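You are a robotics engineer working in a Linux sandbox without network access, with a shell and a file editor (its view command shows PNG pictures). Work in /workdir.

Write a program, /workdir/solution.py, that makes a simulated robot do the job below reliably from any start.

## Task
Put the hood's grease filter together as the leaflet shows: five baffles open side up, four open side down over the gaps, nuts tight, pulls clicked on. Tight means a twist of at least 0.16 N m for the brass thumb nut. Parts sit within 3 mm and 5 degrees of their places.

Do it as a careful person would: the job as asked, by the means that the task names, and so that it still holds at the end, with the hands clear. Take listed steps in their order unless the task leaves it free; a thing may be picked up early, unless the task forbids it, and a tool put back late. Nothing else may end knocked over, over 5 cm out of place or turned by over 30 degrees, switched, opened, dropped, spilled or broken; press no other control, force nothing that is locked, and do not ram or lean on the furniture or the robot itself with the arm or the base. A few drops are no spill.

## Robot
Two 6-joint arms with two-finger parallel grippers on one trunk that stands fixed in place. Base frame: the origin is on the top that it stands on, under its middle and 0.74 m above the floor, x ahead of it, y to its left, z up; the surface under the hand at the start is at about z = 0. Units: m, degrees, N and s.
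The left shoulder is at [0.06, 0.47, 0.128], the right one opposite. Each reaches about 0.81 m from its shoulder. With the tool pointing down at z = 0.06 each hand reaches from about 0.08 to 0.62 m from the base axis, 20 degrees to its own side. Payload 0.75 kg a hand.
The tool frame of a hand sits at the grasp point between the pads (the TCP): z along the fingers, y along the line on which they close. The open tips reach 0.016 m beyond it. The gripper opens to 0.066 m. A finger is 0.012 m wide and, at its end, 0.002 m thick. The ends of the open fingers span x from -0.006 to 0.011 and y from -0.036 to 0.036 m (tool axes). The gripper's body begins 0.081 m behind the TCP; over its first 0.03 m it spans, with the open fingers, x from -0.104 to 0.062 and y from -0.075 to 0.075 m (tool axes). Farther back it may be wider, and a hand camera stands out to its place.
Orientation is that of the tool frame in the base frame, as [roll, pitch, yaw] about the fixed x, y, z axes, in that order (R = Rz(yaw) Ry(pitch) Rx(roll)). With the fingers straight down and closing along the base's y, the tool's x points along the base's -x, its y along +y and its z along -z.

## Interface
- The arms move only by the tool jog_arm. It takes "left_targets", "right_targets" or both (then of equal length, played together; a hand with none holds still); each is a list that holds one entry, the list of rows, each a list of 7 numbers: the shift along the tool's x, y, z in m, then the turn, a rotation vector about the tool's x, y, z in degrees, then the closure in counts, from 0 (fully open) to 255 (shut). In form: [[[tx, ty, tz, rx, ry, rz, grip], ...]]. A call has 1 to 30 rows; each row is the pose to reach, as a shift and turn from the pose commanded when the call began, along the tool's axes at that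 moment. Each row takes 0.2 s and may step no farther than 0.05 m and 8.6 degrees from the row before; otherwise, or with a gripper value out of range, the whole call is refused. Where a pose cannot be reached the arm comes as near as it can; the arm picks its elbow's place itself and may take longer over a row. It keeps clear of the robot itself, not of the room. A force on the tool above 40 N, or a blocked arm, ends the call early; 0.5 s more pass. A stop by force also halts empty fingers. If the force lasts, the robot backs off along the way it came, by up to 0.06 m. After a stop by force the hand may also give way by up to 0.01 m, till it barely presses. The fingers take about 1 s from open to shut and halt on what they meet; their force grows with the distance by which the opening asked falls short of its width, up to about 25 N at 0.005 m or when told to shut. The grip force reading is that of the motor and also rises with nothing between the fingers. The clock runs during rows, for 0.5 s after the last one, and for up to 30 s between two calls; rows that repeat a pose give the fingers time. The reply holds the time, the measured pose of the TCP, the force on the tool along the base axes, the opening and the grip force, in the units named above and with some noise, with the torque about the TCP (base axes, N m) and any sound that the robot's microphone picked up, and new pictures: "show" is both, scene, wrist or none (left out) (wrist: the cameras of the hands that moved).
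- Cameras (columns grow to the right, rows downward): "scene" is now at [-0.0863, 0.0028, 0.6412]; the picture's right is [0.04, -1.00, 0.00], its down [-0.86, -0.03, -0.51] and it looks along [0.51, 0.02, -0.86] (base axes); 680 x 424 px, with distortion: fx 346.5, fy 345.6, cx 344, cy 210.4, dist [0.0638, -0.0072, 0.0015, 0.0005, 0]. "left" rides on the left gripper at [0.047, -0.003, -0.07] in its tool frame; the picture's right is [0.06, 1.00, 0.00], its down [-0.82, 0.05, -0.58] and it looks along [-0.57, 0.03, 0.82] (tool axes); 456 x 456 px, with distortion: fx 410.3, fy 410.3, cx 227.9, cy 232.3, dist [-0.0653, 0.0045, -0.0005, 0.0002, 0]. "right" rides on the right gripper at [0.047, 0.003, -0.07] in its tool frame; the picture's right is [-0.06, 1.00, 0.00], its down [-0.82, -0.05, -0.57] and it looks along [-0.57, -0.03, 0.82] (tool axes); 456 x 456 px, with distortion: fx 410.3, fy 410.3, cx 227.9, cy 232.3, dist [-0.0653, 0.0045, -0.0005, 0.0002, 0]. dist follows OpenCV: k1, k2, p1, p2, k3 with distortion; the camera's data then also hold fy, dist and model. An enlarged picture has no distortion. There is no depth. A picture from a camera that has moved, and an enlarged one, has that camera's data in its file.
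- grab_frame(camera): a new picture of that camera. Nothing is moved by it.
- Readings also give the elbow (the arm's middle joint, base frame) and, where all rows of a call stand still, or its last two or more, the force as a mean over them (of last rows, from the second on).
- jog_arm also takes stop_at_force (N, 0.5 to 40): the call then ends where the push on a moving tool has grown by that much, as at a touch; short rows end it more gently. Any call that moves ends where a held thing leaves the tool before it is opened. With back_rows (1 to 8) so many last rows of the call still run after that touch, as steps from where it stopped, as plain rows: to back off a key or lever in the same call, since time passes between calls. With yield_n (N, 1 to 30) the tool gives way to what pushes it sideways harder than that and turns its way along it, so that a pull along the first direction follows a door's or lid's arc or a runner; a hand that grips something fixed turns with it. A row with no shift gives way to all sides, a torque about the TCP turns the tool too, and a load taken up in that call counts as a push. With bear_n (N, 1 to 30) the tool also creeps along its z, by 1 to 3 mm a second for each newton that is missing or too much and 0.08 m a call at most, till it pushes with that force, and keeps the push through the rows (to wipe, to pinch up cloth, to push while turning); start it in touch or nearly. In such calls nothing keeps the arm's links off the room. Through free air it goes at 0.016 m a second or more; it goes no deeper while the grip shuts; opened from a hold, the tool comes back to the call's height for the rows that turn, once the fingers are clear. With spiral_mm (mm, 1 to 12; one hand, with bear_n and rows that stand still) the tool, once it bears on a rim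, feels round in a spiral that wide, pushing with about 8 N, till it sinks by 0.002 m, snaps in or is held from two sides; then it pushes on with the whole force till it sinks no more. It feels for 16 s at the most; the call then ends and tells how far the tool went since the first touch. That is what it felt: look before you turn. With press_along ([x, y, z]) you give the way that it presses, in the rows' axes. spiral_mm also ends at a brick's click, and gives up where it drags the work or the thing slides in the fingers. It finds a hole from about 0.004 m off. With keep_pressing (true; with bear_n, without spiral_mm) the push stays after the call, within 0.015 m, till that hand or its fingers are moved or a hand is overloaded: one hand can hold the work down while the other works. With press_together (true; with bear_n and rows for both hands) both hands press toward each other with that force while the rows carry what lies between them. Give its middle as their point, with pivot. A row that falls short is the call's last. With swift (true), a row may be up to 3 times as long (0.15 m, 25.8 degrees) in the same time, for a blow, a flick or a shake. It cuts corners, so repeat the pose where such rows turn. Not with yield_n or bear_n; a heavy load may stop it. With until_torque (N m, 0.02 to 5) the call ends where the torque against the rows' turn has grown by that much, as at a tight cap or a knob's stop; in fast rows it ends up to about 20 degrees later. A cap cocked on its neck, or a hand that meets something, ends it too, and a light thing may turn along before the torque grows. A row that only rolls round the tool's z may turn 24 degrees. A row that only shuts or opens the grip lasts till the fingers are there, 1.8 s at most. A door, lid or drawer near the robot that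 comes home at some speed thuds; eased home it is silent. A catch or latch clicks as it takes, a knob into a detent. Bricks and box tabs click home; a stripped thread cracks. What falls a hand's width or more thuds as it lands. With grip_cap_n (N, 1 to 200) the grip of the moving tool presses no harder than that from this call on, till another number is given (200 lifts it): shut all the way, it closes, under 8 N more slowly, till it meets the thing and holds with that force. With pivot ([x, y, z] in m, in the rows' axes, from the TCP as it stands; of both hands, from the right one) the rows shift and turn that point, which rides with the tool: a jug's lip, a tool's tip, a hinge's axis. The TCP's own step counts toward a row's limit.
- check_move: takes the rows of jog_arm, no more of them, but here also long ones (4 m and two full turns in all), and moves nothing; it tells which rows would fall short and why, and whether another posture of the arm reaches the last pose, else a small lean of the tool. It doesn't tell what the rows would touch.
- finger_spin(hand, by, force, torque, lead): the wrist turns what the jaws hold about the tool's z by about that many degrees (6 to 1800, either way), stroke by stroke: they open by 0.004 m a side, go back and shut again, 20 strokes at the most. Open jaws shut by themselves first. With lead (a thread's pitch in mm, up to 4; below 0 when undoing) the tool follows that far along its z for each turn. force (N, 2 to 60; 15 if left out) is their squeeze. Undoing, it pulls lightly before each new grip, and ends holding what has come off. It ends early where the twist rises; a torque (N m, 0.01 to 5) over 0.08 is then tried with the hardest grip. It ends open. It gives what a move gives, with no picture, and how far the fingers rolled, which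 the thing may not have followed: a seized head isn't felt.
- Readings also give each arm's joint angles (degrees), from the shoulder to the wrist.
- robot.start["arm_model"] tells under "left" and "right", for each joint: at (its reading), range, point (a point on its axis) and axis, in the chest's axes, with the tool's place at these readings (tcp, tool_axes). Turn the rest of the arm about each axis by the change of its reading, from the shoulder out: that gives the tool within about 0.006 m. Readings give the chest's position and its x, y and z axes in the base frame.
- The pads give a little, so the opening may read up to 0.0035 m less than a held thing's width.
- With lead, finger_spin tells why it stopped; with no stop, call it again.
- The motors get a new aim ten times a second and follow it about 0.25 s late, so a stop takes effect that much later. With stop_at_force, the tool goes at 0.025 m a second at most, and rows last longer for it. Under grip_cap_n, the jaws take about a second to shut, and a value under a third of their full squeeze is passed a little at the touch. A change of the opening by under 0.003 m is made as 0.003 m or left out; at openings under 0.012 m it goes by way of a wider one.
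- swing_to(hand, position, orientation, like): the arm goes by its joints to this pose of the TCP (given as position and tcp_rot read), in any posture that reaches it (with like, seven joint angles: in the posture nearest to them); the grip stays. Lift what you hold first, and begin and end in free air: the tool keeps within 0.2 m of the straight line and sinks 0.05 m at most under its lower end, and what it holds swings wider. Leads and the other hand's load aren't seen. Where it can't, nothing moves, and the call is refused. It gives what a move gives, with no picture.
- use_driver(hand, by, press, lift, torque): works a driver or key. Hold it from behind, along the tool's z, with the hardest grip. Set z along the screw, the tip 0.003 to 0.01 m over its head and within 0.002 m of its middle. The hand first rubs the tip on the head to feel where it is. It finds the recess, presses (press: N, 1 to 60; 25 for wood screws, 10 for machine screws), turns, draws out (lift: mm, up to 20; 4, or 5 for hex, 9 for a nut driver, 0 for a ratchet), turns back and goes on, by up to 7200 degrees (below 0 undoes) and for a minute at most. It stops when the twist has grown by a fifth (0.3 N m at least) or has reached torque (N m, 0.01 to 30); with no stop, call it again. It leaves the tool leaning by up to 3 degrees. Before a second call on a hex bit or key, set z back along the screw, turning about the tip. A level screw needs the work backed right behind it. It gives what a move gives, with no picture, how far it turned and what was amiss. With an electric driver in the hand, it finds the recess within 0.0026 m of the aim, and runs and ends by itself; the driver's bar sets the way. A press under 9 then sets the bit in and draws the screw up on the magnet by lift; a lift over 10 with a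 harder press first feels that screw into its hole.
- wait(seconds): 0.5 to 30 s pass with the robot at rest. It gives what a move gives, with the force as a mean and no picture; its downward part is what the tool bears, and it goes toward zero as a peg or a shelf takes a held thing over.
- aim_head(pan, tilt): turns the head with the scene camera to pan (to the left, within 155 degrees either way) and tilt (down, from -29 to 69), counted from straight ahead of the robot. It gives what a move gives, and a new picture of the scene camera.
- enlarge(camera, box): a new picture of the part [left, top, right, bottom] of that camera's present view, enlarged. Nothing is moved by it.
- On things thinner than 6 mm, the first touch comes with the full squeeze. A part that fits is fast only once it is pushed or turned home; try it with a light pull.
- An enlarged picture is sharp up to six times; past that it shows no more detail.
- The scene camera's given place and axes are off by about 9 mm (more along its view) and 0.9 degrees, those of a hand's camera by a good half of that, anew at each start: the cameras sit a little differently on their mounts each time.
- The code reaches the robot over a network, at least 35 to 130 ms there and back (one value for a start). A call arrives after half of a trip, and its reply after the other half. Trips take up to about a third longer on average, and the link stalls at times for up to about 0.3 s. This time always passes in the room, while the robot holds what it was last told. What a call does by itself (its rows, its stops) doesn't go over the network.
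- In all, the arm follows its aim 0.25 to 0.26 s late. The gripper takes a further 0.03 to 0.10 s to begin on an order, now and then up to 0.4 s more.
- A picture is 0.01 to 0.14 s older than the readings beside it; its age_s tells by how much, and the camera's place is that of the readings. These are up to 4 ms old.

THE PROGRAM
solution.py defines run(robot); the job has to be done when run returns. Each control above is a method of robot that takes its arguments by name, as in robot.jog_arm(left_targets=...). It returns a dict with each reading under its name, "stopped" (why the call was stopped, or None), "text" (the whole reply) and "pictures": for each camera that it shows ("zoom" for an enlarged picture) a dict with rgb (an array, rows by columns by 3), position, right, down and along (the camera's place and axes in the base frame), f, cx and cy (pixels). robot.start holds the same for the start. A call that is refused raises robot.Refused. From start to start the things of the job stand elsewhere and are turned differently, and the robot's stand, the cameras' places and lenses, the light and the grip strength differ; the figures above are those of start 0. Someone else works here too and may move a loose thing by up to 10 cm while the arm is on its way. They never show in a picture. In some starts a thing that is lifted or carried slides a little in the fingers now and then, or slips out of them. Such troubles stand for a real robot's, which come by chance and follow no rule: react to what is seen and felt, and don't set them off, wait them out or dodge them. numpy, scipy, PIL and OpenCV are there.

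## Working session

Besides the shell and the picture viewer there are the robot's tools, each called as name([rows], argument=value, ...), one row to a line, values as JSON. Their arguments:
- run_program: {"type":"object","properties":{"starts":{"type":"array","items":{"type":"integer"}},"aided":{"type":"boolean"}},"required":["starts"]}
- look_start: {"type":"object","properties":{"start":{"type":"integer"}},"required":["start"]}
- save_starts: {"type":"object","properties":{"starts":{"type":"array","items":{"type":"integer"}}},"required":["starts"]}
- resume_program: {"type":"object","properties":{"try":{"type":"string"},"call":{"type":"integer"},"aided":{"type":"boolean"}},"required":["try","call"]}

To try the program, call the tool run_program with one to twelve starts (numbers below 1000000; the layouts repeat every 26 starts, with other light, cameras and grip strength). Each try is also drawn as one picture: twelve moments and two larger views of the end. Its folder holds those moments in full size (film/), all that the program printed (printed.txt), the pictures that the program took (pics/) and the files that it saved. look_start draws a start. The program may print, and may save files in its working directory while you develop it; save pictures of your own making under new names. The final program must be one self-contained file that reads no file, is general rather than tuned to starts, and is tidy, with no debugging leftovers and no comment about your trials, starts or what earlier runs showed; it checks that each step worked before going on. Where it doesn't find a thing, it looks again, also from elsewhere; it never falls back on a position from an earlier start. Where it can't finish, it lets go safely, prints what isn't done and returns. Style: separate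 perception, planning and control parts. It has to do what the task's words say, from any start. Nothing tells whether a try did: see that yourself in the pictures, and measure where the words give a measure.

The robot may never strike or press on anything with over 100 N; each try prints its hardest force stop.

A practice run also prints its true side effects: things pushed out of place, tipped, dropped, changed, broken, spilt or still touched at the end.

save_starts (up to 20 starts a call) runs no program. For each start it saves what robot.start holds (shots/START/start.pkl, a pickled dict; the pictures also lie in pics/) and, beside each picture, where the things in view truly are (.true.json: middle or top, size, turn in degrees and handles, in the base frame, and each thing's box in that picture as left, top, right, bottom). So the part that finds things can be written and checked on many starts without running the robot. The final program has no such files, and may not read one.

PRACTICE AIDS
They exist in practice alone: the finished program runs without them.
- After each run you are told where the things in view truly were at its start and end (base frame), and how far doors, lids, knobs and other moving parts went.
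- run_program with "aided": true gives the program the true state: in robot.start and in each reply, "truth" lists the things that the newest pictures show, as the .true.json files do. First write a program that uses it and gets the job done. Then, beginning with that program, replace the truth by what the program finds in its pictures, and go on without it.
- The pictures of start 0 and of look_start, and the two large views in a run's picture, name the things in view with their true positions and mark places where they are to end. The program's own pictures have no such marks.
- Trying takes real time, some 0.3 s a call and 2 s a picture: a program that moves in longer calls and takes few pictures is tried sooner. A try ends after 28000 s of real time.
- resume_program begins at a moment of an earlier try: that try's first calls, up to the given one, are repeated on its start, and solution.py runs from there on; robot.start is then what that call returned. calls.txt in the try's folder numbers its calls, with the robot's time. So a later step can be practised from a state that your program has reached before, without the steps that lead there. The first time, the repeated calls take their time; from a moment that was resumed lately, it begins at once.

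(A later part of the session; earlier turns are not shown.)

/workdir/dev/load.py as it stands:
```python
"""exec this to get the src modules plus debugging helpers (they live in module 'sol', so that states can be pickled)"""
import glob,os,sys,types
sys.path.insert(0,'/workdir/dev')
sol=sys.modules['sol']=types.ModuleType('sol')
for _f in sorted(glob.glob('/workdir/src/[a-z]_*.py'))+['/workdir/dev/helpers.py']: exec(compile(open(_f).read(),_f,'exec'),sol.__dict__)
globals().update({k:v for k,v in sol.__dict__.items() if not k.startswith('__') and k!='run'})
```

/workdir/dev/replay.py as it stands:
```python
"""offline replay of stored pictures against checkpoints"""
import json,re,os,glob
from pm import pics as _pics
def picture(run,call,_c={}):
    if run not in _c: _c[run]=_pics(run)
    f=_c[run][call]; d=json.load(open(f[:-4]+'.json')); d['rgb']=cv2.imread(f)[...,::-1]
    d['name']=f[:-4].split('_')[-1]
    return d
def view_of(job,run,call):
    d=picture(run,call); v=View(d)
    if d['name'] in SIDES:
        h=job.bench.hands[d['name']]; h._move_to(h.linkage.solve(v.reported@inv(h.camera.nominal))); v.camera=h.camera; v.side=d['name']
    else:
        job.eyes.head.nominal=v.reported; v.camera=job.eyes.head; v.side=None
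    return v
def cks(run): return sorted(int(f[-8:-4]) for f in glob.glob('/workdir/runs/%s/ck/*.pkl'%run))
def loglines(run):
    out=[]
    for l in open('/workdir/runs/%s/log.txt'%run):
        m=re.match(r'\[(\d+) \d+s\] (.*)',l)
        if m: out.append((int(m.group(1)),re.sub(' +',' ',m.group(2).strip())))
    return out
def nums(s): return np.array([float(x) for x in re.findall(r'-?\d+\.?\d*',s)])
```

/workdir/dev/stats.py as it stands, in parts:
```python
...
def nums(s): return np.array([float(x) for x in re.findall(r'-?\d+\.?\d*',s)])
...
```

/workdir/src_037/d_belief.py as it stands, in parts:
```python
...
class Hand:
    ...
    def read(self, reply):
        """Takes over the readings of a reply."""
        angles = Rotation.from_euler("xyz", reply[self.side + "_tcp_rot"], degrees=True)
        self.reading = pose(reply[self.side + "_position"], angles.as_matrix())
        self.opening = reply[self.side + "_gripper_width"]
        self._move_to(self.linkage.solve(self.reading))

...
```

```bash
cd /workdir/dev; cat > /tmp/bars.py <<'EOF'
exec(open('/workdir/dev/bench.py').read().split("if __name__")[0])
import collections
S=collections.defaultdict(list)
for d in sorted(sum([glob.glob('/workdir/runs/%s*'%a) for a in sys.argv[1:]],[])):
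    run=d.split('/')[-1]; L=loglines(run); name=None
    for i,(c,l) in enumerate(L):
        if l.startswith('PICK'): name=' '.join(l.split(' play')[0].split()[1:]); seat=nums(l)[1:3]
        if l.startswith('MOVE seat'):
            j=next((j for j in range(i+1,len(L)) if L[j][1].startswith(('CK','END'))),len(L)-1)
            tries=sum(1 for k in range(i,j) if L[k][1].startswith('ok H frame'))-1; sb=[x for _,x in L[i:j] if x.startswith('SETBACK')]
            if sb and 'held thing' in sb[0]: continue
            S[name+(' far' if seat[0]>0 else ' near' if seat[0]<0 else '')].append(('%d'%max(tries,0)+'!'*len(sb))+('' if tries<2 and not sb else '(%s:%d)'%(run[:3]+run[9:],c)))
for k,v in S.items(): print(k,len(v),collections.Counter(x.split('(')[0] for x in v).most_common(),[x for x in v if '!' in x or x[0] in '3456789'])
EOF
python3 /tmp/bars.py 033 034 035 037
```

```text
lower baffle [ 0. 48.] left (329 394 16.0 yaw -0.0 tilt 0.0) grip [ 4. 0. 13. 0. -0. 0.] 1.4s far 1 [('1', 1)] []
lower baffle [ 0. 96.] left (329 279 16.0 yaw 0.0 tilt 0.0) grip [ 4. 0. 13. 0. -0. 0.] 1.7s far 1 [('1', 1)] []
lower baffle [ 0. -48.] right (90 -199 7.1 yaw 90.0 tilt 0.0) grip [-13.3 -1.5 13.4 7. -10. 0.6] 1.0s near 1 [('1', 1)] []
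lower baffle [0. 0.] right (329 -298 16.2 yaw 179.9 tilt 180.0) grip [ 11. 0. -13. -0. 180. -0.] 1.3s 1 [('1', 1)] []
lower baffle [ 0. -96.] left (331 452 16.1 yaw 179.9 tilt 180.0) grip [ 11. -0. -13. 0. 180. 0.] 0.8s near 1 [('1', 1)] []
upper baffle [ 0. 24.] left (330 511 16.1 yaw -180.0 tilt 180.0) grip [ -4. 0. -13. -0. 180. 0.] 0.8s far 1 [('1', 1)] []
upper baffle [ 0. -72.] right (329 -242 16.1 yaw 179.9 tilt 180.0) grip [ -4. 0. -13. 0. 180. 0.] 0.7s near 1 [('1', 1)] []
upper baffle [ 0. -24.] right (329 -130 16.1 yaw 179.9 tilt 180.0) grip [ -4. 0. -13. -0. 180. 0.] 0.6s near 1 [('1', 1)] []
upper baffle [ 0. 72.] left (325 421 16.1 yaw 179.4 tilt 180.0) grip [ -4. -0. -13. 0. 180. -0.] 0.5s far 1 [('1', 1)] []
clamp bar [121. 0.] left (494 394 20.4 yaw -90.1 tilt 0.0) grip [ 4. -0. 13.5 0. -0. -0. ] 0.3s 1 [('1', 1)] []
clamp bar [-121. 0.] right (493 -257 21.1 yaw 90.0 tilt 0.0) grip [ 4. 0. 13.5 0. -0. 0. ] 0.2s 1 [('2', 1)] []
thumb nut [-121. -100.] right (605 -358 6.5 yaw 60.0 tilt 0.8) grip [ 4. 0. 13.5 0. -0. 0. ] 1.3s near 1 [('1', 1)] []
thumb nut [ 121. -100.] right (294 -461 6.5 yaw 0.0 tilt 0.7) grip [ 2.3 0. 13.9 -0. -7.5 -0. ] 1.1s near 1 [('1', 1)] []
thumb nut [-121. 100.] right (223 -439 6.5 yaw 60.0 tilt 0.7) grip [ 7.2 -0. 12. 0. 15. -0. ] 0.8s far 1 [('1', 1)] []
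thumb nut [121. 100.] left (158 72 6.5 yaw 15.0 tilt 0.0) grip [ 5.7 -0. 12.9 -0. 7.5 -0. ] 0.6s far 2 [('1', 2)] []
pull [ 0. -135.] right (396 -351 23.0 yaw 15.0 tilt 1.4) grip [ 4. 0. 16. -0. -0. 0.] 0.9s near 1 [('1', 1)] []
pull [ 0. 135.] left (158 36 14.0 yaw 15.0 tilt 0.0) grip [ 5.4 0. 15.4 -0. 7.5 0. ] 0.6s far 1 [('1', 1)] []
lower baffle [0. 0.] left (324 399 16.0 yaw 0.3 tilt 0.0) grip [ 4. 0. 13. 0. -0. 0.] 1.8s 1 [('1!', 1)] ['1!(03360:95)']
lower baffle [ 0. -48.] right (131 -191 7.0 yaw 68.7 tilt 0.0) grip [ 4. 0. 13. -0. -0. -0.] 1.3s near 1 [('1!', 1)] ['1!(03360:141)']
lower baffle [ 0. 48.] left (359 285 16.7 yaw 0.3 tilt 0.2) grip [ 4. 0. 13. -0. -0. -0.] 1.3s far 1 [('1', 1)] []
lower baffle [ 0. -96.] right (340 -5 14.7 yaw -0.5 tilt 1.2) grip [ 4. -0. 13. 0. -0. -0.] 1.6s near 1 [('1!', 1)] ['1!(03360:199)']
lower baffle [ 0. -48.] right (353 -53 14.7 yaw -0.2 tilt 2.3) grip [34. 0. 13. 0. -0. 0.] 2.3s near 1 [('1!', 1)] ['1!(03360:231)']
lower baffle [ 0. -48.] left (329 455 16.0 yaw -179.8 tilt 180.0) grip [ 13.3 0. -13.5 -0. 170. 0. ] 1.3s near 1 [('2!', 1)] ['2!(03360:278)']
lower baffle [ 0. 48.] right (329 -383 16.0 yaw -0.1 tilt 0.0) grip [ 4. 0. 13. 0. -0. -0.] 1.4s far 1 [('1', 1)] []
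lower baffle [ 0. -96.] right (329 80 16.0 yaw -179.9 tilt 0.0) grip [19. 1.5 12.9 -7. -0. -0. ] 1.2s near 1 [('1', 1)] []
lower baffle [ 0. 96.] left (387 438 7.1 yaw 15.7 tilt 0.0) grip [34. 0. 13. -0. -0. 0.] 1.7s far 1 [('1!', 1)] ['1!(03361:154)']
lower baffle [ 0. -48.] left (329 254 16.1 yaw -179.9 tilt 180.0) grip [ 11. 0. -13. 0. 180. 0.] 2.0s near 1 [('1', 1)] []
lower baffle [0. 0.] left (329 138 15.9 yaw -179.9 tilt 180.0) grip [ 11. 0. -13. 0. 180. -0.] 1.0s 1 [('1', 1)] []
upper baffle [ 0. -72.] right (330 -497 16.1 yaw -180.0 tilt 180.0) grip [ -4. -0. -13. 0. 180. -0.] 0.8s near 1 [('1', 1)] []
upper baffle [ 0. 24.] right (330 -441 15.9 yaw 180.0 tilt 180.0) grip [ -4. 0. -13. 0. 180. 0.] 0.7s far 1 [('1', 1)] []
upper baffle [ 0. -24.] right (329 -329 16.2 yaw -180.0 tilt 180.0) grip [ -4. 0. -13. 0. 180. 0.] 0.6s near 1 [('1', 1)] []
upper baffle [ 0. 72.] left (329 311 16.1 yaw -179.9 tilt 180.0) grip [ 28.3 0. -13.5 -0. 170. 0. ] 0.5s far 1 [('1', 1)] []
upper baffle [ 0. 72.] left (338 264 16.0 yaw -180.0 tilt 180.0) grip [ 28.3 0. -13.5 0. 170. -0. ] 0.5s far 1 [('3', 1)] ['3(03361:372)']
clamp bar [121. 0.] right (494 -455 21.0 yaw 90.1 tilt 0.0) grip [ 4. -0. 13.5 -0. -0. 0. ] 0.3s 1 [('1', 1)] []
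clamp bar [-121. 0.] left (492 196 21.2 yaw -89.9 tilt 0.0) grip [ -0.9 0. 14.1 0. -20. 0. ] 0.2s 1 [('1', 1)] []
thumb nut [ 121. -100.] right (393 -599 15.5 yaw -15.0 tilt 0.7) grip [ 4. 0. 13.5 0. -0. 0. ] 1.3s near 1 [('1', 1)] []
thumb nut [-121. -100.] right (393 -652 6.4 yaw -30.0 tilt 0.6) grip [ 4. 0. 13.5 -0. -0. 0. ] 1.0s near 1 [('1', 1)] []
thumb nut [121. 100.] right (120 -598 6.4 yaw 150.0 tilt 0.3) grip [ -3. 0. 13.8 -0. -30. 0. ] 0.7s far 1 [('1', 1)] []
thumb nut [-121. 100.] right (302 -336 15.5 yaw 30.0 tilt 0.0) grip [ 2.3 0. 13.9 -0. -7.5 0. ] 0.8s far 1 [('1', 1)] []
pull [ 0. 135.] right (584 -657 14.1 yaw -15.0 tilt 1.2) grip [ 4. 0. 16. 0. -0. 0.] 0.8s far 1 [('1', 1)] []
pull [ 0. -135.] right (397 -548 23.7 yaw -14.9 tilt 1.8) grip [ 4. 0. 16. -0. -0. -0.] 0.8s near 1 [('1', 1)] []
lower baffle [0. 0.] left (332 393 16.0 yaw -0.2 tilt 0.0) grip [ 4. 0. 13. 0. -0. 0.] 1.8s 1 [('1', 1)] []
lower baffle [ 0. -48.] left (332 277 16.0 yaw -0.2 tilt 0.0) grip [ 4. 0. 13. -0. -0. 0.] 1.1s near 1 [('1!', 1)] ['1!(03363:120)']
lower baffle [ 0. -96.] right (290 -180 16.1 yaw 1.3 tilt 0.0) grip [ 4. 0. 13. 0. -0. -0.] 1.1s near 1 [('1', 1)] []
lower baffle [ 0. 48.] right (330 -131 16.1 yaw 179.7 tilt 180.0) grip [ 11. 0. -13. -0. 180. 0.] 1.3s far 1 [('1', 1)] []
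lower baffle [ 0. 96.] right (330 -299 16.1 yaw 179.8 tilt 180.0) grip [ 11. -0. -13. -0. 180. 0.] 1.2s far 1 [('1', 1)] []
upper baffle [ 0. 24.] left (331 452 16.3 yaw 179.8 tilt 180.0) grip [ -4. 0. -13. 0. 180. 0.] 0.9s far 1 [('1', 1)] []
upper baffle [ 0. -24.] left (331 510 16.1 yaw 179.8 tilt 180.0) grip [ -4. 0. -13. 0. 180. 0.] 0.7s near 1 [('2', 1)] []
upper baffle [ 0. 72.] left (331 335 16.0 yaw 179.9 tilt 180.0) grip [ -4. 0. -13. 0. 180. 0.] 0.7s far 1 [('1', 1)] []
upper baffle [ 0. -72.] right (330 -243 16.1 yaw 179.8 tilt 180.0) grip [ -4. 0. -13. -0. 180. -0.] 0.5s near 1 [('1', 1)] []
clamp bar [-121. 0.] right (493 -258 21.2 yaw 89.8 tilt 0.0) grip [ 4. 0. 13.5 0. -0. 0. ] 0.3s 1 [('1', 1)] []
clamp bar [121. 0.] left (495 393 20.9 yaw -90.2 tilt 0.0) grip [ 1.6 0. 14. 0. -10. 0. ] 0.2s 1 [('1', 1)] []
thumb nut [-121. -100.] right (310 -501 6.4 yaw -15.0 tilt 0.9) grip [ 4. 0. 13.5 -0. -0. 0. ] 1.7s near 1 [('1', 1)] []
thumb nut [ 121. -100.] right (627 -345 6.4 yaw 60.0 tilt 0.9) grip [ 2.3 0. 13.9 0. -7.5 0. ] 1.1s near 1 [('1', 1)] []
thumb nut [-121. 100.] right (219 -455 6.4 yaw -15.0 tilt 1.0) grip [ 7.2 0. 12. -0. 15. 0. ] 0.9s far 1 [('1', 1)] []
thumb nut [121. 100.] left (158 72 6.5 yaw 15.0 tilt 0.0) grip [ 5.7 -0. 12.9 -0. 7.5 0. ] 0.6s far 1 [('1', 1)] []
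pull [ 0. -135.] right (377 -455 14.0 yaw 0.0 tilt 1.6) grip [ 4. 0. 16. 0. -0. -0.] 0.9s near 1 [('1', 1)] []
pull [ 0. 135.] left (159 71 14.1 yaw -15.0 tilt 0.6) grip [ 4. 0. 16. 0. -0. 0.] 0.7s far 1 [('1', 1)] []
lower baffle [0. 0.] left (330 281 16.0 yaw -0.2 tilt 0.0) grip [ 4. -0. 13. 0. -0. 0.] 1.4s 1 [('1', 1)] []
lower baffle [ 0. -48.] right (331 -184 16.0 yaw -0.2 tilt 0.0) grip [ 4. -0. 13. 0. -0. -0.] 1.1s near 1 [('2!', 1)] ['2!(03364:126)']
lower baffle [ 0. 48.] left (330 396 16.0 yaw -0.1 tilt 0.0) grip [ 4. 0. 13. -0. -0. 0.] 1.1s far 1 [('1', 1)] []
lower baffle [ 0. 96.] right (330 -296 16.1 yaw 179.8 tilt 180.0) grip [ 11. -0. -13. 0. 180. 0.] 1.6s far 1 [('1', 1)] []
lower baffle [ 0. -96.] left (330 512 16.0 yaw 179.6 tilt 180.0) grip [ 26. 0. -13. 0. 180. 0.] 0.9s near 1 [('2!', 1)] ['2!(03364:247)']
upper baffle [ 0. 72.] left (330 454 16.1 yaw -179.9 tilt 180.0) grip [ -4. -0. -13. -0. 180. -0.] 1.1s far 1 [('1', 1)] []
upper baffle [ 0. 24.] left (330 338 16.1 yaw -179.9 tilt 180.0) grip [ -4. 0. -13. 0. 180. 0.] 0.7s far 1 [('1', 1)] []
upper baffle [ 0. -72.] right (330 -128 16.2 yaw -180.0 tilt 180.0) grip [ -4. 0. -13. -0. 180. 0.] 0.6s near 1 [('1', 1)] []
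upper baffle [ 0. -24.] right (331 -240 16.1 yaw -180.0 tilt 180.0) grip [ -4. -0. -13. -0. 180. 0.] 0.6s near 1 [('1', 1)] []
clamp bar [121. 0.] left (494 397 20.6 yaw -90.0 tilt 0.0) grip [ 4. 0. 13.5 0. -0. -0. ] 0.3s 2 [('1', 2)] []
clamp bar [-121. 0.] right (494 -254 21.1 yaw 90.1 tilt 0.0) grip [ 4. 0. 13.5 0. -0. 0. ] 0.2s 1 [('1', 1)] []
thumb nut [-121. -100.] right (314 -382 15.5 yaw 15.0 tilt 0.1) grip [ 4. 0. 13.5 -0. -0. 0. ] 1.4s near 1 [('1', 1)] []
thumb nut [ 121. -100.] right (306 -511 6.5 yaw -15.0 tilt 0.4) grip [ 2.3 -0. 13.9 -0. -7.5 -0. ] 1.0s near 1 [('1', 1)] []
lower baffle [ 0. 48.] left (328 296 16.0 yaw 0.3 tilt 0.0) grip [ 4. 0. 13. -0. -0. 0.] 1.5s far 1 [('1', 1)] []
lower baffle [0. 0.] left (329 180 16.1 yaw 0.2 tilt 0.0) grip [ 4. 0. 13. -0. -0. 0.] 1.1s 1 [('2!', 1)] ['2!(03365:116)']
lower baffle [ 0. -48.] right (331 -285 16.0 yaw 0.1 tilt 0.0) grip [ 4. 0. 13. 0. -0. -0.] 1.1s near 1 [('1!', 1)] ['1!(03365:158)']
lower baffle [ 0. -48.] right (364 -49 16.1 yaw 179.4 tilt 3.8) grip [-13.3 0. 13.5 -0. -10. -0. ] 1.1s near 1 [('1', 1)] []
lower baffle [ 0. 96.] right (330 -397 16.0 yaw -179.9 tilt 180.0) grip [ 11. -0. -13. 0. 180. 0.] 0.9s far 1 [('1', 1)] []
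lower baffle [ 0. -96.] left (330 412 16.2 yaw -179.9 tilt 180.0) grip [ 11. -0. -13. 0. 180. 0.] 1.0s near 1 [('1', 1)] []
upper baffle [ 0. 24.] left (330 354 16.1 yaw -179.9 tilt 180.0) grip [ -4. 0. -13. 0. 180. -0.] 0.9s far 1 [('1', 1)] []
upper baffle [ 0. -24.] right (331 -340 16.1 yaw -179.9 tilt 180.0) grip [ -4. 0. -13. -0. 180. 0.] 0.7s near 1 [('3', 1)] ['3(03365:316)']
upper baffle [ 0. 72.] left (330 238 16.3 yaw -179.8 tilt 180.0) grip [ -4. 0. -13. 0. 180. -0.] 0.7s far 1 [('1', 1)] []
upper baffle [ 0. -72.] right (330 -229 16.2 yaw -179.9 tilt 180.0) grip [ -4. 0. -13. 0. 180. 0.] 0.6s near 1 [('1', 1)] []
clamp bar [-121. 0.] left (493 296 21.1 yaw -89.9 tilt 0.0) grip [ 4. 0. 13.5 0. -0. -0. ] 0.5s 1 [('1', 1)] []
clamp bar [121. 0.] right (495 -354 21.3 yaw 90.1 tilt 0.0) grip [-34.4 0. 14. 0. -10. 0. ] 0.2s 1 [('1', 1)] []
thumb nut [ 121. -100.] right (415 -606 6.5 yaw -15.0 tilt 0.8) grip [ 4. 0. 13.5 0. -0. 0. ] 1.5s near 1 [('2', 1)] []
thumb nut [-121. -100.] right (362 -586 6.5 yaw -15.0 tilt 0.8) grip [ 4. 0. 13.5 -0. -0. 0. ] 1.0s near 1 [('1', 1)] []
thumb nut [-121. 100.] right (203 -543 6.5 yaw -30.0 tilt 1.0) grip [ 7.2 0. 12. 0. 15. 0. ] 0.8s far 1 [('1', 1)] []
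thumb nut [121. 100.] right (64 -292 6.4 yaw 30.0 tilt 0.4) grip [10. -0. 9.8 0. 30. 0. ] 0.7s far 1 [('1', 1)] []
pull [ 0. -135.] right (398 -448 23.0 yaw 0.0 tilt 1.6) grip [ 4. -0. 16. -0. -0. 0.] 0.9s near 1 [('3', 1)] ['3(03365:920)']
pull [ 0. 135.] right (395 -490 23.0 yaw 120.0 tilt 1.9) grip [ 7.9 -0. 13.6 0. 22.5 0. ] 0.7s far 1 [('1', 1)] []
lower baffle [0. 0.] left (326 396 16.0 yaw 0.4 tilt 0.0) grip [ 4. -0. 13. -0. -0. 0.] 3.5s 1 [('2!', 1)] ['2!(03366:96)']
lower baffle [ 0. -48.] left (329 285 16.1 yaw 0.3 tilt 0.0) grip [ 4. 0. 13. 0. -0. 0.] 1.2s near 1 [('1!', 1)] ['1!(03366:143)']
lower baffle [ 0. -96.] right (332 -181 16.1 yaw 0.2 tilt 0.0) grip [ 4. 0. 13. 0. -0. -0.] 1.5s near 1 [('1!', 1)] ['1!(03366:175)']
lower baffle [ 0. 48.] right (364 -294 16.1 yaw -179.6 tilt 180.0) grip [ 11. -0. -13. -0. 180. 0.] 2.6s far 1 [('2', 1)] []
lower baffle [ 0. 96.] right (332 -126 16.2 yaw -179.6 tilt 180.0) grip [ 26. 0. -13. -0. 180. 0.] 1.0s far 1 [('1', 1)] []
upper baffle [ 0. 72.] left (329 456 16.1 yaw -179.6 tilt 180.0) grip [ -4. -0. -13. 0. 180. 0.] 0.8s far 1 [('2', 1)] []
upper baffle [ 0. 24.] left (328 514 16.1 yaw -179.6 tilt 180.0) grip [ -4. -0. -13. 0. 180. 0.] 0.9s far 1 [('1', 1)] []
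upper baffle [ 0. -24.] left (329 340 16.0 yaw -179.6 tilt 180.0) grip [ -4. 0. -13. -0. 180. -0.] 0.7s near 2 [('2!', 1), ('1', 1)] ['2!(03366:345)']
upper baffle [ 0. -72.] right (333 -238 16.1 yaw -179.7 tilt 180.0) grip [ -4. 0. -13. -0. 180. 0.] 0.7s near 1 [('2', 1)] []
clamp bar [121. 0.] left (492 399 20.9 yaw -89.6 tilt 0.0) grip [ 4. 0. 13.5 0. -0. -0. ] 0.3s 1 [('1', 1)] []
clamp bar [-121. 0.] right (496 -251 21.6 yaw 90.3 tilt 0.0) grip [ 4. 0. 13.5 -0. -0. 0. ] 0.3s 1 [('1', 1)] []
thumb nut [-121. -100.] right (294 -467 6.5 yaw 0.0 tilt 0.6) grip [ 4. 0. 13.5 -0. -0. 0. ] 1.2s near 1 [('1', 1)] []
thumb nut [ 121. -100.] right (382 -475 6.5 yaw 0.0 tilt 0.7) grip [ 2.3 0. 13.9 -0. -7.5 0. ] 0.9s near 1 [('1', 1)] []
thumb nut [121. 100.] left (170 72 6.5 yaw 0.0 tilt 0.0) grip [ 5.7 0. 12.9 0. 7.5 0. ] 0.7s far 1 [('1', 1)] []
thumb nut [-121. 100.] right (212 -401 11.7 yaw 47.5 tilt 56.6) grip [13.3 0. 3.5 0. 60. -0. ] 0.7s far 1 [('1', 1)] []
pull [ 0. -135.] right (487 -477 14.0 yaw 0.0 tilt 1.2) grip [ 4. 0. 16. 0. -0. -0.] 0.8s near 1 [('1', 1)] []
pull [ 0. 135.] left (172 34 14.3 yaw -165.0 tilt 1.7) grip [ 2.5 -0. 16.4 0. -7.5 0. ] 0.6s far 1 [('1', 1)] []
lower baffle [ 0. -48.] right (328 -185 16.0 yaw -0.2 tilt 0.0) grip [ 4. 0. 13. 0. -0. -0.] 1.6s near 1 [('1!', 1)] ['1!(03369:95)']
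lower baffle [ 0. 48.] left (330 277 16.0 yaw -0.0 tilt 0.0) grip [ 4. 0. 13. 0. -0. 0.] 1.1s far 1 [('2', 1)] []
lower baffle [0. 0.] left (359 389 15.5 yaw 0.1 tilt 0.3) grip [19. 0. 13. 0. -0. -0.] 1.0s 1 [('1', 1)] []
lower baffle [ 0. 96.] right (329 -298 16.1 yaw 179.8 tilt 180.0) grip [ 11. 0. -13. 0. 180. 0.] 0.9s far 1 [('1', 1)] []
lower baffle [ 0. -96.] left (331 336 15.9 yaw 179.9 tilt 180.0) grip [ -4. 0. -13. 0. 180. 0.] 0.8s near 1 [('1!', 1)] ['1!(03369:232)']
lower baffle [ 0. -96.] left (334 -43 11.4 yaw -178.9 tilt 3.7) grip [19. -1.5 12.9 7. -0. -0. ] 0.9s near 1 [('1', 1)] []
upper baffle [ 0. 72.] left (331 454 16.0 yaw -179.9 tilt 180.0) grip [ -4. 0. -13. 0. 180. 0.] 0.7s far 1 [('1', 1)] []
upper baffle [ 0. 24.] left (331 512 16.1 yaw -180.0 tilt 180.0) grip [ -4. 0. -13. 0. 180. 0.] 0.7s far 1 [('1', 1)] []
upper baffle [ 0. -72.] right (330 -241 16.2 yaw -180.0 tilt 180.0) grip [ -4. 0. -13. -0. 180. 0.] 0.6s near 1 [('1', 1)] []
upper baffle [ 0. -24.] right (330 -129 16.3 yaw -180.0 tilt 180.0) grip [ -4. -0. -13. -0. 180. -0.] 0.5s near 1 [('2', 1)] []
clamp bar [-121. 0.] right (494 -255 21.3 yaw 90.0 tilt 0.0) grip [ 1.6 0. 14. -0. -10. -0. ] 0.5s 1 [('1', 1)] []
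clamp bar [121. 0.] left (494 396 20.7 yaw -90.0 tilt 0.0) grip [ 4. -0. 13.5 0. -0. -0. ] 0.4s 1 [('2', 1)] []
thumb nut [ 121. -100.] right (294 -420 6.5 yaw 75.0 tilt 0.5) grip [ 4. 0. 13.5 0. -0. 0. ] 1.6s near 1 [('1', 1)] []
thumb nut [-121. -100.] right (205 -441 6.5 yaw 15.0 tilt 0.7) grip [ 8.7 0. 11. -0. 22.5 0. ] 0.9s near 1 [('1', 1)] []
thumb nut [121. 100.] left (102 -74 6.3 yaw 15.0 tilt 0.2) grip [ 8.7 0. 11. -0. 22.5 -0. ] 0.7s far 1 [('1', 1)] []
lower baffle [0. 0.] left (332 278 16.0 yaw -0.1 tilt 0.0) grip [ 4. 0. 13. 0. -0. 0.] 1.4s 1 [('2', 1)] []
lower baffle [ 0. 48.] left (332 395 16.0 yaw -0.1 tilt 0.0) grip [ 4. 0. 13. 0. -0. 0.] 2.2s far 1 [('1', 1)] []
lower baffle [ 0. -96.] right (360 -184 16.2 yaw -0.4 tilt 0.0) grip [19. 0. 13. 0. -0. -0.] 1.0s near 1 [('1!', 1)] ['1!(03371:168)']
< truncated lines 125-210 >
...13. 0. 180. 0.] 1.0s 1 [('1', 1)] []
lower baffle [ 0. -96.] left (333 313 16.0 yaw -179.7 tilt 180.0) grip [ 11. 0. -13. 0. 180. 0.] 1.0s near 1 [('1', 1)] []
upper baffle [ 0. 24.] right (335 -440 16.2 yaw -180.0 tilt 180.0) grip [ -4. 0. -13. -0. 180. 0.] 0.7s far 1 [('1', 1)] []
upper baffle [ 0. -72.] right (335 -328 16.2 yaw -179.9 tilt 180.0) grip [ -4. 0. -13. 0. 180. 0.] 0.6s near 1 [('1', 1)] []
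upper baffle [ 0. -24.] right (335 -498 16.1 yaw -179.9 tilt 180.0) grip [ -4. 0. -13. -0. 180. 0.] 0.6s near 1 [('1', 1)] []
upper baffle [ 0. 72.] left (333 138 16.3 yaw -179.8 tilt 180.0) grip [ 43.3 0. -13.5 -0. 170. 0. ] 0.5s far 1 [('0', 1)] []
upper baffle [ 0. 72.] left (338 264 16.1 yaw -180.0 tilt 180.0) grip [ 43.3 0. -13.5 0. 170. -0. ] 0.6s far 2 [('1', 2)] []
clamp bar [121. 0.] right (498 -455 21.1 yaw 90.1 tilt 0.0) grip [ 4. 0. 13.5 0. -0. 0. ] 0.2s 1 [('3', 1)] ['3(03479:495)']
clamp bar [-121. 0.] left (496 197 21.1 yaw -89.9 tilt 0.0) grip [-34.4 0. 14. -0. -10. -0. ] 0.2s 1 [('1', 1)] []
thumb nut [ 121. -100.] right (572 -435 6.9 yaw 0.0 tilt 1.0) grip [ 4. 0. 13.5 0. -0. 0. ] 1.0s near 1 [('1', 1)] []
thumb nut [-121. 100.] right (137 -307 6.5 yaw 60.0 tilt 0.2) grip [ 5.7 0. 12.9 -0. 7.5 0. ] 0.8s far 1 [('1', 1)] []
thumb nut [121. 100.] right (104 -625 6.4 yaw -30.0 tilt 0.2) grip [ 8.7 -0. 11. 0. 22.5 -0. ] 0.8s far 1 [('1', 1)] []
thumb nut [-121. -100.] right (212 -563 12.2 yaw -5.8 tilt 57.4) grip [13.3 0. 3.5 -0. 60. 0. ] 0.9s near 1 [('1', 1)] []
pull [ 0. 135.] right (293 -656 14.1 yaw -45.0 tilt 1.2) grip [ 4. 0. 16. 0. -0. 0.] 1.1s far 1 [('1', 1)] []
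pull [ 0. -135.] right (401 -550 23.1 yaw -15.0 tilt 1.3) grip [ 4. -0. 16. 0. -0. 0.] 0.8s near 1 [('1', 1)] []
lower baffle [ 0. -48.] left (341 393 16.0 yaw -0.5 tilt 0.0) grip [ 4. -0. 13. -0. -0. 0.] 1.8s near 1 [('1', 1)] []
lower baffle [0. 0.] left (337 275 16.0 yaw -0.7 tilt 0.0) grip [ 4. 0. 13. -0. -0. 0.] 2.2s 1 [('1', 1)] []
lower baffle [ 0. -96.] right (356 -205 17.1 yaw -0.8 tilt 0.1) grip [19. 0. 13. 0. -0. -0.] 1.1s near 1 [('4', 1)] ['4(03481:145)']
lower baffle [ 0. 48.] right (330 -137 16.2 yaw 179.3 tilt 180.0) grip [ 11. 0. -13. -0. 180. 0.] 0.9s far 1 [('1', 1)] []
lower baffle [ 0. 96.] right (329 -305 16.1 yaw 179.3 tilt 180.0) grip [ 11. 0. -13. 0. 180. 0.] 0.9s far 1 [('1', 1)] []
upper baffle [ 0. 72.] left (338 447 15.7 yaw 179.4 tilt 179.5) grip [ -4. -0. -13. 0. 180. -0.] 1.0s far 1 [('1', 1)] []
upper baffle [ 0. -24.] left (337 507 16.2 yaw 179.3 tilt 180.0) grip [ -4. 0. -13. 0. 180. 0.] 0.7s near 1 [('1', 1)] []
upper baffle [ 0. 24.] left (335 331 16.0 yaw 179.4 tilt 180.0) grip [ -4. 0. -13. 0. 180. 0.] 0.6s far 1 [('1', 1)] []
upper baffle [ 0. -72.] right (329 -247 16.2 yaw 179.4 tilt 180.0) grip [ -4. -0. -13. -0. 180. -0.] 0.5s near 1 [('2', 1)] []
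clamp bar [121. 0.] left (499 389 21.2 yaw -90.7 tilt 0.0) grip [ 4. -0. 13.5 0. -0. -0. ] 0.2s 1 [('1', 1)] []
clamp bar [-121. 0.] right (491 -264 21.6 yaw 89.5 tilt 0.0) grip [ 4. 0. 13.5 -0. -0. 0. ] 0.2s 1 [('1', 1)] []
thumb nut [-121. -100.] right (356 -484 6.5 yaw 0.0 tilt 0.4) grip [ 4. 0. 13.5 -0. -0. -0. ] 1.1s near 1 [('1', 1)] []
thumb nut [ 121. -100.] right (407 -466 6.4 yaw 0.0 tilt 0.8) grip [ 2.3 0. 13.9 0. -7.5 -0. ] 0.9s near 1 [('1', 1)] []
thumb nut [-121. 100.] right (222 -400 15.4 yaw 45.0 tilt 0.5) grip [ 8.7 0. 11. -0. 22.5 -0. ] 0.7s far 1 [('2', 1)] []
thumb nut [121. 100.] left (159 -135 6.4 yaw 45.0 tilt 0.3) grip [ 8.7 0. 11. -0. 22.5 -0. ] 0.6s far 1 [('1', 1)] []
pull [ 0. -135.] right (562 -346 14.0 yaw 15.0 tilt 1.3) grip [ 4. -0. 16. -0. -0. 0.] 1.0s near 1 [('1', 1)] []
pull [ 0. 135.] left (170 -72 14.0 yaw 15.0 tilt 0.0) grip [ 5.4 0. 15.4 -0. 7.5 0. ] 0.8s far 1 [('1', 1)] []
lower baffle [ 0. 48.] left (280 186 16.1 yaw 0.4 tilt 0.0) grip [ 4. 0. 13. 0. -0. 0.] 3.6s far 1 [('2', 1)] []
lower baffle [0. 0.] left (279 302 16.0 yaw 0.4 tilt 0.0) grip [ 4. -0. 13. 0. -0. 0.] 1.2s 1 [('4', 1)] ['4(03482:113)']
lower baffle [ 0. -96.] right (283 -279 15.9 yaw 0.5 tilt 0.0) grip [ 4. 0. 13. 0. -0. -0.] 1.2s near 1 [('2', 1)] []
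lower baffle [ 0. -48.] left (277 418 16.2 yaw -179.6 tilt 180.0) grip [ 11. -0. -13. 0. 180. 0.] 1.1s near 1 [('1', 1)] []
lower baffle [ 0. 96.] right (283 -391 16.0 yaw -179.5 tilt 180.0) grip [ 26. 0. -13. -0. 180. 0.] 1.0s far 1 [('1', 1)] []
upper baffle [ 0. -24.] right (283 -336 15.9 yaw -179.5 tilt 180.0) grip [ -4. 0. -13. -0. 180. -0.] 1.8s near 1 [('1', 1)] []
upper baffle [ 0. 24.] left (277 359 16.4 yaw -179.5 tilt 180.0) grip [ -4. -0. -13. 0. 180. -0.] 0.9s far 1 [('1', 1)] []
upper baffle [ 0. -72.] right (282 -224 16.1 yaw -179.5 tilt 180.0) grip [ -4. 0. -13. 0. 180. 0.] 0.6s near 1 [('1', 1)] []
upper baffle [ 0. 72.] left (278 243 16.2 yaw -179.5 tilt 180.0) grip [ -4. 0. -13. 0. 180. 0.] 0.5s far 1 [('1', 1)] []
clamp bar [-121. 0.] right (447 -350 21.3 yaw 90.6 tilt 0.0) grip [ 4. 0. 13.5 0. -0. -0. ] 0.3s 1 [('4', 1)] ['4(03482:380)']
clamp bar [121. 0.] left (441 301 21.4 yaw -89.4 tilt 0.0) grip [42.3 0. 12.6 -0. 10. -0. ] 0.2s 1 [('1', 1)] []
thumb nut [-121. -100.] right (389 -597 6.4 yaw -30.0 tilt 0.9) grip [ 4. 0. 13.5 0. -0. 0. ] 1.0s near 1 [('1', 1)] []
thumb nut [ 121. -100.] right (244 -568 6.4 yaw -30.0 tilt 1.0) grip [ 4. -0. 13.5 0. -0. 0. ] 0.8s near 1 [('2', 1)] []
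thumb nut [-121. 100.] right (544 -369 6.4 yaw 120.0 tilt 1.0) grip [ 5.7 0. 12.9 -0. 7.5 -0. ] 0.9s far 1 [('1', 1)] []
thumb nut [121. 100.] right (46 -304 6.4 yaw 45.0 tilt 0.1) grip [10. -0. 9.8 0. 30. 0. ] 0.8s far 1 [('1', 1)] []
pull [ 0. -135.] right (350 -447 23.0 yaw 0.0 tilt 1.6) grip [ 4. -0. 16. -0. -0. 0.] 0.9s near 1 [('1', 1)] []
pull [ 0. 135.] right (521 -308 14.3 yaw 14.9 tilt 0.7) grip [ 1. -0. 16.7 -0. -15. -0. ] 0.8s far 1 [('1', 1)] []
lower baffle [0. 0.] left (334 390 15.9 yaw -0.5 tilt 0.0) grip [ 4. -0. 13. 0. -0. -0.] 2.2s 1 [('1', 1)] []
lower baffle [ 0. -48.] left (332 274 15.9 yaw -0.5 tilt 0.0) grip [ 4. 0. 13. -0. -0. -0.] 1.1s near 1 [('1', 1)] []
lower baffle [ 0. -96.] right (328 -190 16.0 yaw -0.5 tilt 0.0) grip [ 4. 0. 13. 0. -0. -0.] 1.1s near 1 [('1', 1)] []
lower baffle [ 0. 48.] right (326 -302 16.1 yaw 179.4 tilt 180.0) grip [ 11. 0. -13. -0. 180. -0.] 1.3s far 1 [('1', 1)] []
lower baffle [ 0. 96.] right (327 -134 16.1 yaw 179.5 tilt 180.0) grip [ 26. 0. -13. 0. 180. -0.] 0.9s far 1 [('1', 1)] []
upper baffle [ 0. 24.] left (333 507 16.0 yaw 179.5 tilt 180.0) grip [ -4. 0. -13. 0. 180. 0.] 0.7s far 1 [('1', 1)] []
upper baffle [ 0. -24.] left (333 449 15.9 yaw 179.5 tilt 180.0) grip [ -4. 0. -13. -0. 180. 0.] 0.7s near 1 [('1', 1)] []
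upper baffle [ 0. 72.] left (332 332 16.2 yaw 179.5 tilt 180.0) grip [ -4. 0. -13. -0. 180. 0.] 0.5s far 1 [('5', 1)] ['5(03483:287)']
upper baffle [ 0. -72.] right (327 -246 16.0 yaw 179.4 tilt 180.0) grip [ -4. 0. -13. -0. 180. 0.] 0.5s near 1 [('1', 1)] []
clamp bar [121. 0.] left (496 390 20.3 yaw -90.5 tilt 0.0) grip [ 4. 0. 13.5 0. -0. -0. ] 0.2s 1 [('1', 1)] []
clamp bar [-121. 0.] right (490 -260 21.3 yaw 89.7 tilt 0.0) grip [ 4. 0. 13.5 -0. -0. 0. ] 0.2s 1 [('1', 1)] []
thumb nut [ 121. -100.] right (381 -474 6.5 yaw 0.0 tilt 0.6) grip [ 2.3 -0. 13.9 -0. -7.5 0. ] 1.2s near 1 [('1', 1)] []
thumb nut [-121. -100.] right (241 -502 6.5 yaw -15.0 tilt 0.6) grip [ 5.7 0. 12.9 0. 7.5 -0. ] 1.0s near 1 [('1', 1)] []
thumb nut [121. 100.] left (170 -80 6.5 yaw 15.0 tilt 0.2) grip [ 5.7 0. 12.9 -0. 7.5 -0. ] 0.6s far 1 [('1', 1)] []
thumb nut [-121. 100.] right (167 -344 6.5 yaw 90.0 tilt 0.3) grip [ 8.7 0. 11. 0. 22.5 0. ] 0.6s far 1 [('1', 1)] []
pull [ 0. -135.] right (395 -354 23.0 yaw 15.0 tilt 1.4) grip [ 4. 0. 16. 0. -0. 0.] 0.8s near 1 [('1', 1)] []
pull [ 0. 135.] left (158 -36 14.0 yaw 15.0 tilt 0.0) grip [ 5.4 0. 15.4 -0. 7.5 0. ] 0.8s far 1 [('1', 1)] []
lower baffle [0. 0.] left (334 343 16.0 yaw -0.6 tilt 0.0) grip [ 4. 0. 13. 0. -0. 0.] 4.6s 1 [('1', 1)] []
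lower baffle [ 0. -48.] right (328 -240 16.1 yaw -0.5 tilt 0.0) grip [ 4. -0. 13. -0. -0. -0.] 1.7s near 1 [('3', 1)] ['3(03485:124)']
lower baffle [ 0. 48.] left (332 225 16.1 yaw -0.4 tilt 0.0) grip [ 4. 0. 13. -0. -0. 0.] 1.1s far 1 [('1', 1)] []
lower baffle [ 0. -96.] left (333 458 16.1 yaw 179.6 tilt 180.0) grip [ 11. 0. -13. 0. 180. 0.] 1.1s near 1 [('1', 1)] []
lower baffle [ 0. 96.] right (327 -351 16.1 yaw 179.5 tilt 180.0) grip [ 11. 0. -13. 0. 180. -0.] 1.1s far 1 [('2', 1)] []
upper baffle [ 0. -24.] right (327 -294 16.0 yaw 179.6 tilt 180.0) grip [ -4. -0. -13. -0. 180. -0.] 0.7s near 1 [('2', 1)] []
upper baffle [ 0. 24.] left (331 284 16.1 yaw 179.7 tilt 180.0) grip [ -4. 0. -13. 0. 180. 0.] 0.8s far 1 [('1', 1)] []
upper baffle [ 0. -72.] right (328 -182 16.3 yaw 179.6 tilt 180.0) grip [ -4. 0. -13. 0. 180. 0.] 0.6s near 1 [('1', 1)] []
upper baffle [ 0. 72.] left (361 449 16.0 yaw -179.4 tilt 180.0) grip [ -4. 0. -13. -0. 180. 0.] 0.6s far 1 [('1', 1)] []
clamp bar [-121. 0.] right (491 -309 20.7 yaw 89.6 tilt 0.0) grip [ 4. -0. 13.5 -0. -0. -0. ] 0.4s 1 [('1', 1)] []
clamp bar [121. 0.] left (495 342 21.3 yaw -90.5 tilt 0.0) grip [-34.4 0. 14. -0. -10. -0. ] 0.2s 1 [('5', 1)] ['5(03485:460)']
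thumb nut [-121. -100.] right (586 -434 6.4 yaw 0.0 tilt 0.7) grip [ 4. 0. 13.5 0. -0. 0. ] 1.2s near 1 [('1', 1)] []
thumb nut [ 121. -100.] right (306 -535 6.5 yaw -15.0 tilt 0.9) grip [ 4. 0. 13.5 0. -0. 0. ] 0.9s near 1 [('1', 1)] []
thumb nut [-121. 100.] right (257 -484 6.4 yaw 0.0 tilt 0.7) grip [ 5.7 0. 12.9 0. 7.5 -0. ] 0.9s far 1 [('1', 1)] []
thumb nut [121. 100.] left (182 -72 6.5 yaw 15.0 tilt 0.0) grip [ 5.7 0. 12.9 -0. 7.5 -0. ] 0.8s far 1 [('1', 1)] []
pull [ 0. -135.] right (502 -505 14.0 yaw 0.0 tilt 1.4) grip [ 4. 0. 16. 0. -0. -0.] 1.3s near 2 [('1!', 1), ('1', 1)] ['1!(03485:934)']
pull [ 0. 135.] left (182 -72 14.0 yaw 15.0 tilt 0.0) grip [ 5.4 0. 15.4 -0. 7.5 0. ] 0.9s far 1 [('1', 1)] []
lower baffle [ 0. 48.] left (338 378 16.0 yaw -1.5 tilt 0.0) grip [ 4. -0. 13. 0. -0. -0.] 1.9s far 1 [('1', 1)] []
lower baffle [0. 0.] left (338 262 16.0 yaw -1.6 tilt 0.0) grip [ 4. 0. 13. 0. -0. -0.] 1.3s 1 [('2', 1)] []
lower baffle [ 0. -48.] right (157 -180 7.1 yaw 86.9 tilt 0.0) grip [ 4. 0. 13. -0. -0. -0.] 1.4s near 1 [('1', 1)] []
lower baffle [0. 0.] left (327 408 16.0 yaw 0.5 tilt 0.0) grip [ 4. 0. 13. 0. -0. 0.] 2.6s 1 [('1', 1)] []
lower baffle [ 0. -48.] left (328 291 16.1 yaw 0.7 tilt 0.0) grip [ 4. -0. 13. 0. -0. 0.] 1.3s near 1 [('1', 1)] []
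lower baffle [ 0. 48.] right (339 -290 16.1 yaw -179.3 tilt 180.0) grip [ 11. 0. -13. -0. 180. 0.] 1.2s far 1 [('1', 1)] []
lower baffle [ 0. 96.] right (336 -234 16.3 yaw -179.3 tilt 180.0) grip [ -4. 0. -13. -0. 180. 0.] 0.9s far 1 [('1', 1)] []
lower baffle [ 0. -96.] right (302 -276 16.0 yaw 90.0 tilt 0.0) grip [ 4. 0. 13. 0. -0. -0.] 0.9s near 1 [('1', 1)] []
upper baffle [ 0. 24.] left (324 521 16.1 yaw -179.2 tilt 180.0) grip [ -4. 0. -13. -0. 180. 0.] 0.7s far 1 [('3', 1)] ['3(03498:262)']
upper baffle [ 0. 72.] left (327 346 16.2 yaw -179.1 tilt 180.0) grip [ -4. 0. -13. -0. 180. 0.] 0.7s far 1 [('1', 1)] []
upper baffle [ 0. -72.] right (334 -123 16.0 yaw -179.1 tilt 180.0) grip [ -4. 0. -13. -0. 180. 0.] 0.9s near 1 [('1', 1)] []
upper baffle [ 0. -24.] left (329 467 12.5 yaw -179.3 tilt 179.5) grip [-19. 0. -13. 0. 180. -0.] 0.5s near 1 [('1', 1)] []
clamp bar [121. 0.] left (491 406 20.2 yaw -89.0 tilt 0.0) grip [ 4. 0. 13.5 0. -0. 0. ] 0.2s 1 [('1', 1)] []
clamp bar [-121. 0.] right (501 -245 20.8 yaw 90.8 tilt 0.0) grip [ 4. -0. 13.5 0. -0. 0. ] 0.2s 1 [('1', 1)] []
thumb nut [ 121. -100.] right (441 -505 6.4 yaw -15.0 tilt 0.6) grip [ 2.3 0. 13.9 0. -7.5 0. ] 1.2s near 1 [('1', 1)] []
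thumb nut [-121. -100.] right (571 -173 6.4 yaw -135.0 tilt 0.8) grip [ 5.7 -0. 12.9 -0. 7.5 0. ] 0.8s near 1 [('1', 1)] []
thumb nut [-121. 100.] right (235 -417 5.7 yaw 90.4 tilt 0.8) grip [10. 0. 9.8 -0. 30. -0. ] 0.8s far 1 [('1', 1)] []
thumb nut [121. 100.] left (158 -36 6.5 yaw 15.0 tilt 0.0) grip [ 5.7 0. 12.9 -0. 7.5 0. ] 0.6s far 1 [('1', 1)] []
pull [ 0. -135.] right (403 -345 23.0 yaw 15.0 tilt 1.7) grip [ 4. 0. 16. -0. -0. 0.] 0.9s near 2 [('1', 2)] []
pull [ 0. 135.] left (158 72 14.0 yaw 15.0 tilt 0.0) grip [ 5.4 -0. 15.4 0. 7.5 0. ] 0.7s far 1 [('1', 1)] []
lower baffle [0. 0.] left (330 395 15.9 yaw 0.1 tilt 0.0) grip [ 4. 0. 13. 0. -0. 0.] 1.5s 1 [('1', 1)] []
lower baffle [ 0. -48.] left (586 416 7.0 yaw 97.8 tilt 0.0) grip [ 4. 0. 13. -0. -0. 0.] 1.3s near 1 [('1', 1)] []
lower baffle [ 0. -96.] right (326 -172 16.1 yaw -0.0 tilt 0.0) grip [ 4. -0. 13. 0. -0. -0.] 1.3s near 1 [('1', 1)] []
lower baffle [ 0. 48.] right (325 -116 16.2 yaw 179.9 tilt 180.0) grip [ 11. 0. -13. -0. 180. 0.] 1.5s far 1 [('1', 1)] []
lower baffle [ 0. 96.] right (325 -284 16.1 yaw 179.9 tilt 180.0) grip [ 11. -0. -13. -0. 180. 0.] 0.8s far 1 [('1', 1)] []
upper baffle [ 0. -24.] left (329 453 16.0 yaw -180.0 tilt 180.0) grip [ -4. 0. -13. 0. 180. 0.] 0.9s near 1 [('3', 1)] ['3(03499:248)']
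upper baffle [ 0. 24.] left (329 511 16.1 yaw -180.0 tilt 180.0) grip [ -4. 0. -13. 0. 180. -0.] 0.6s far 1 [('2', 1)] []
upper baffle [ 0. 72.] left (330 337 16.3 yaw -180.0 tilt 180.0) grip [ -4. 0. -13. -0. 180. 0.] 1.6s far 1 [('1', 1)] []
upper baffle [ 0. -72.] right (325 -228 16.1 yaw 179.9 tilt 180.0) grip [ -4. 0. -13. -0. 180. -0.] 0.5s near 1 [('1', 1)] []
clamp bar [121. 0.] left (493 395 20.8 yaw -90.1 tilt 0.0) grip [ 4. 0. 13.5 0. -0. -0. ] 0.2s 1 [('2', 1)] []
clamp bar [-121. 0.] right (488 -242 21.9 yaw 90.0 tilt 0.0) grip [ 4. 0. 13.5 0. -0. 0. ] 0.2s 1 [('1', 1)] []
thumb nut [-121. -100.] right (319 -459 6.5 yaw 0.0 tilt 0.5) grip [ 4. 0. 13.5 0. -0. 0. ] 1.3s near 1 [('1', 1)] []
thumb nut [ 121. -100.] right (261 -510 6.5 yaw -15.0 tilt 0.6) grip [ 2.3 -0. 13.9 0. -7.5 0. ] 0.9s near 1 [('1', 1)] []
thumb nut [-121. 100.] right (248 -450 6.7 yaw -30.0 tilt 0.3) grip [ 8.7 0. 11. -0. 22.5 -0. ] 0.8s far 1 [('2', 1)] []
thumb nut [121. 100.] left (158 36 6.5 yaw 15.0 tilt 0.0) grip [ 5.7 0. 12.9 -0. 7.5 0. ] 0.9s far 1 [('1', 1)] []
pull [ 0. -135.] right (392 -337 23.0 yaw 15.0 tilt 1.4) grip [ 4. 0. 16. -0. -0. 0.] 1.1s near 1 [('1', 1)] []
pull [ 0. 135.] right (211 -435 13.9 yaw -165.0 tilt 179.2) grip [ -6.7 0. -4.6 -0. -165. 0. ] 0.9s far 1 [('1', 1)] []
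lower baffle 96 [('1', 78), ('2', 10), ('3', 5), ('4', 2), ('3!', 1)] ['3(035114:98)', '3(035114:154)', '3(035114:294)', '4(035119:119)', '3!(035122:179)', '3(035122:347)', '3(037131:135)', '4(037139:190)']
upper baffle 65 [('1', 53), ('2', 6), ('3', 2), ('5', 1), ('0', 1), ('6!', 1), ('8!', 1)] ['3(035116:506)', '3(035119:328)', '5(035121:315)', '6!(037141:499)', '8!(037141:558)']
clamp bar far 17 [('1', 10), ('3', 2), ('2', 2), ('4!', 2), ('0', 1)] ['3(035110:365)', '3(035113:367)', '4!(037137:549)', '4!(037137:634)']
clamp bar near 14 [('1', 14)] []
thumb nut near 28 [('1', 27), ('3', 1)] ['3(035119:594)']
thumb nut far 28 [('1', 28)] []
pull 26 [('1', 21), ('2', 4), ('3!', 1)] ['3!(035129:765)']
```

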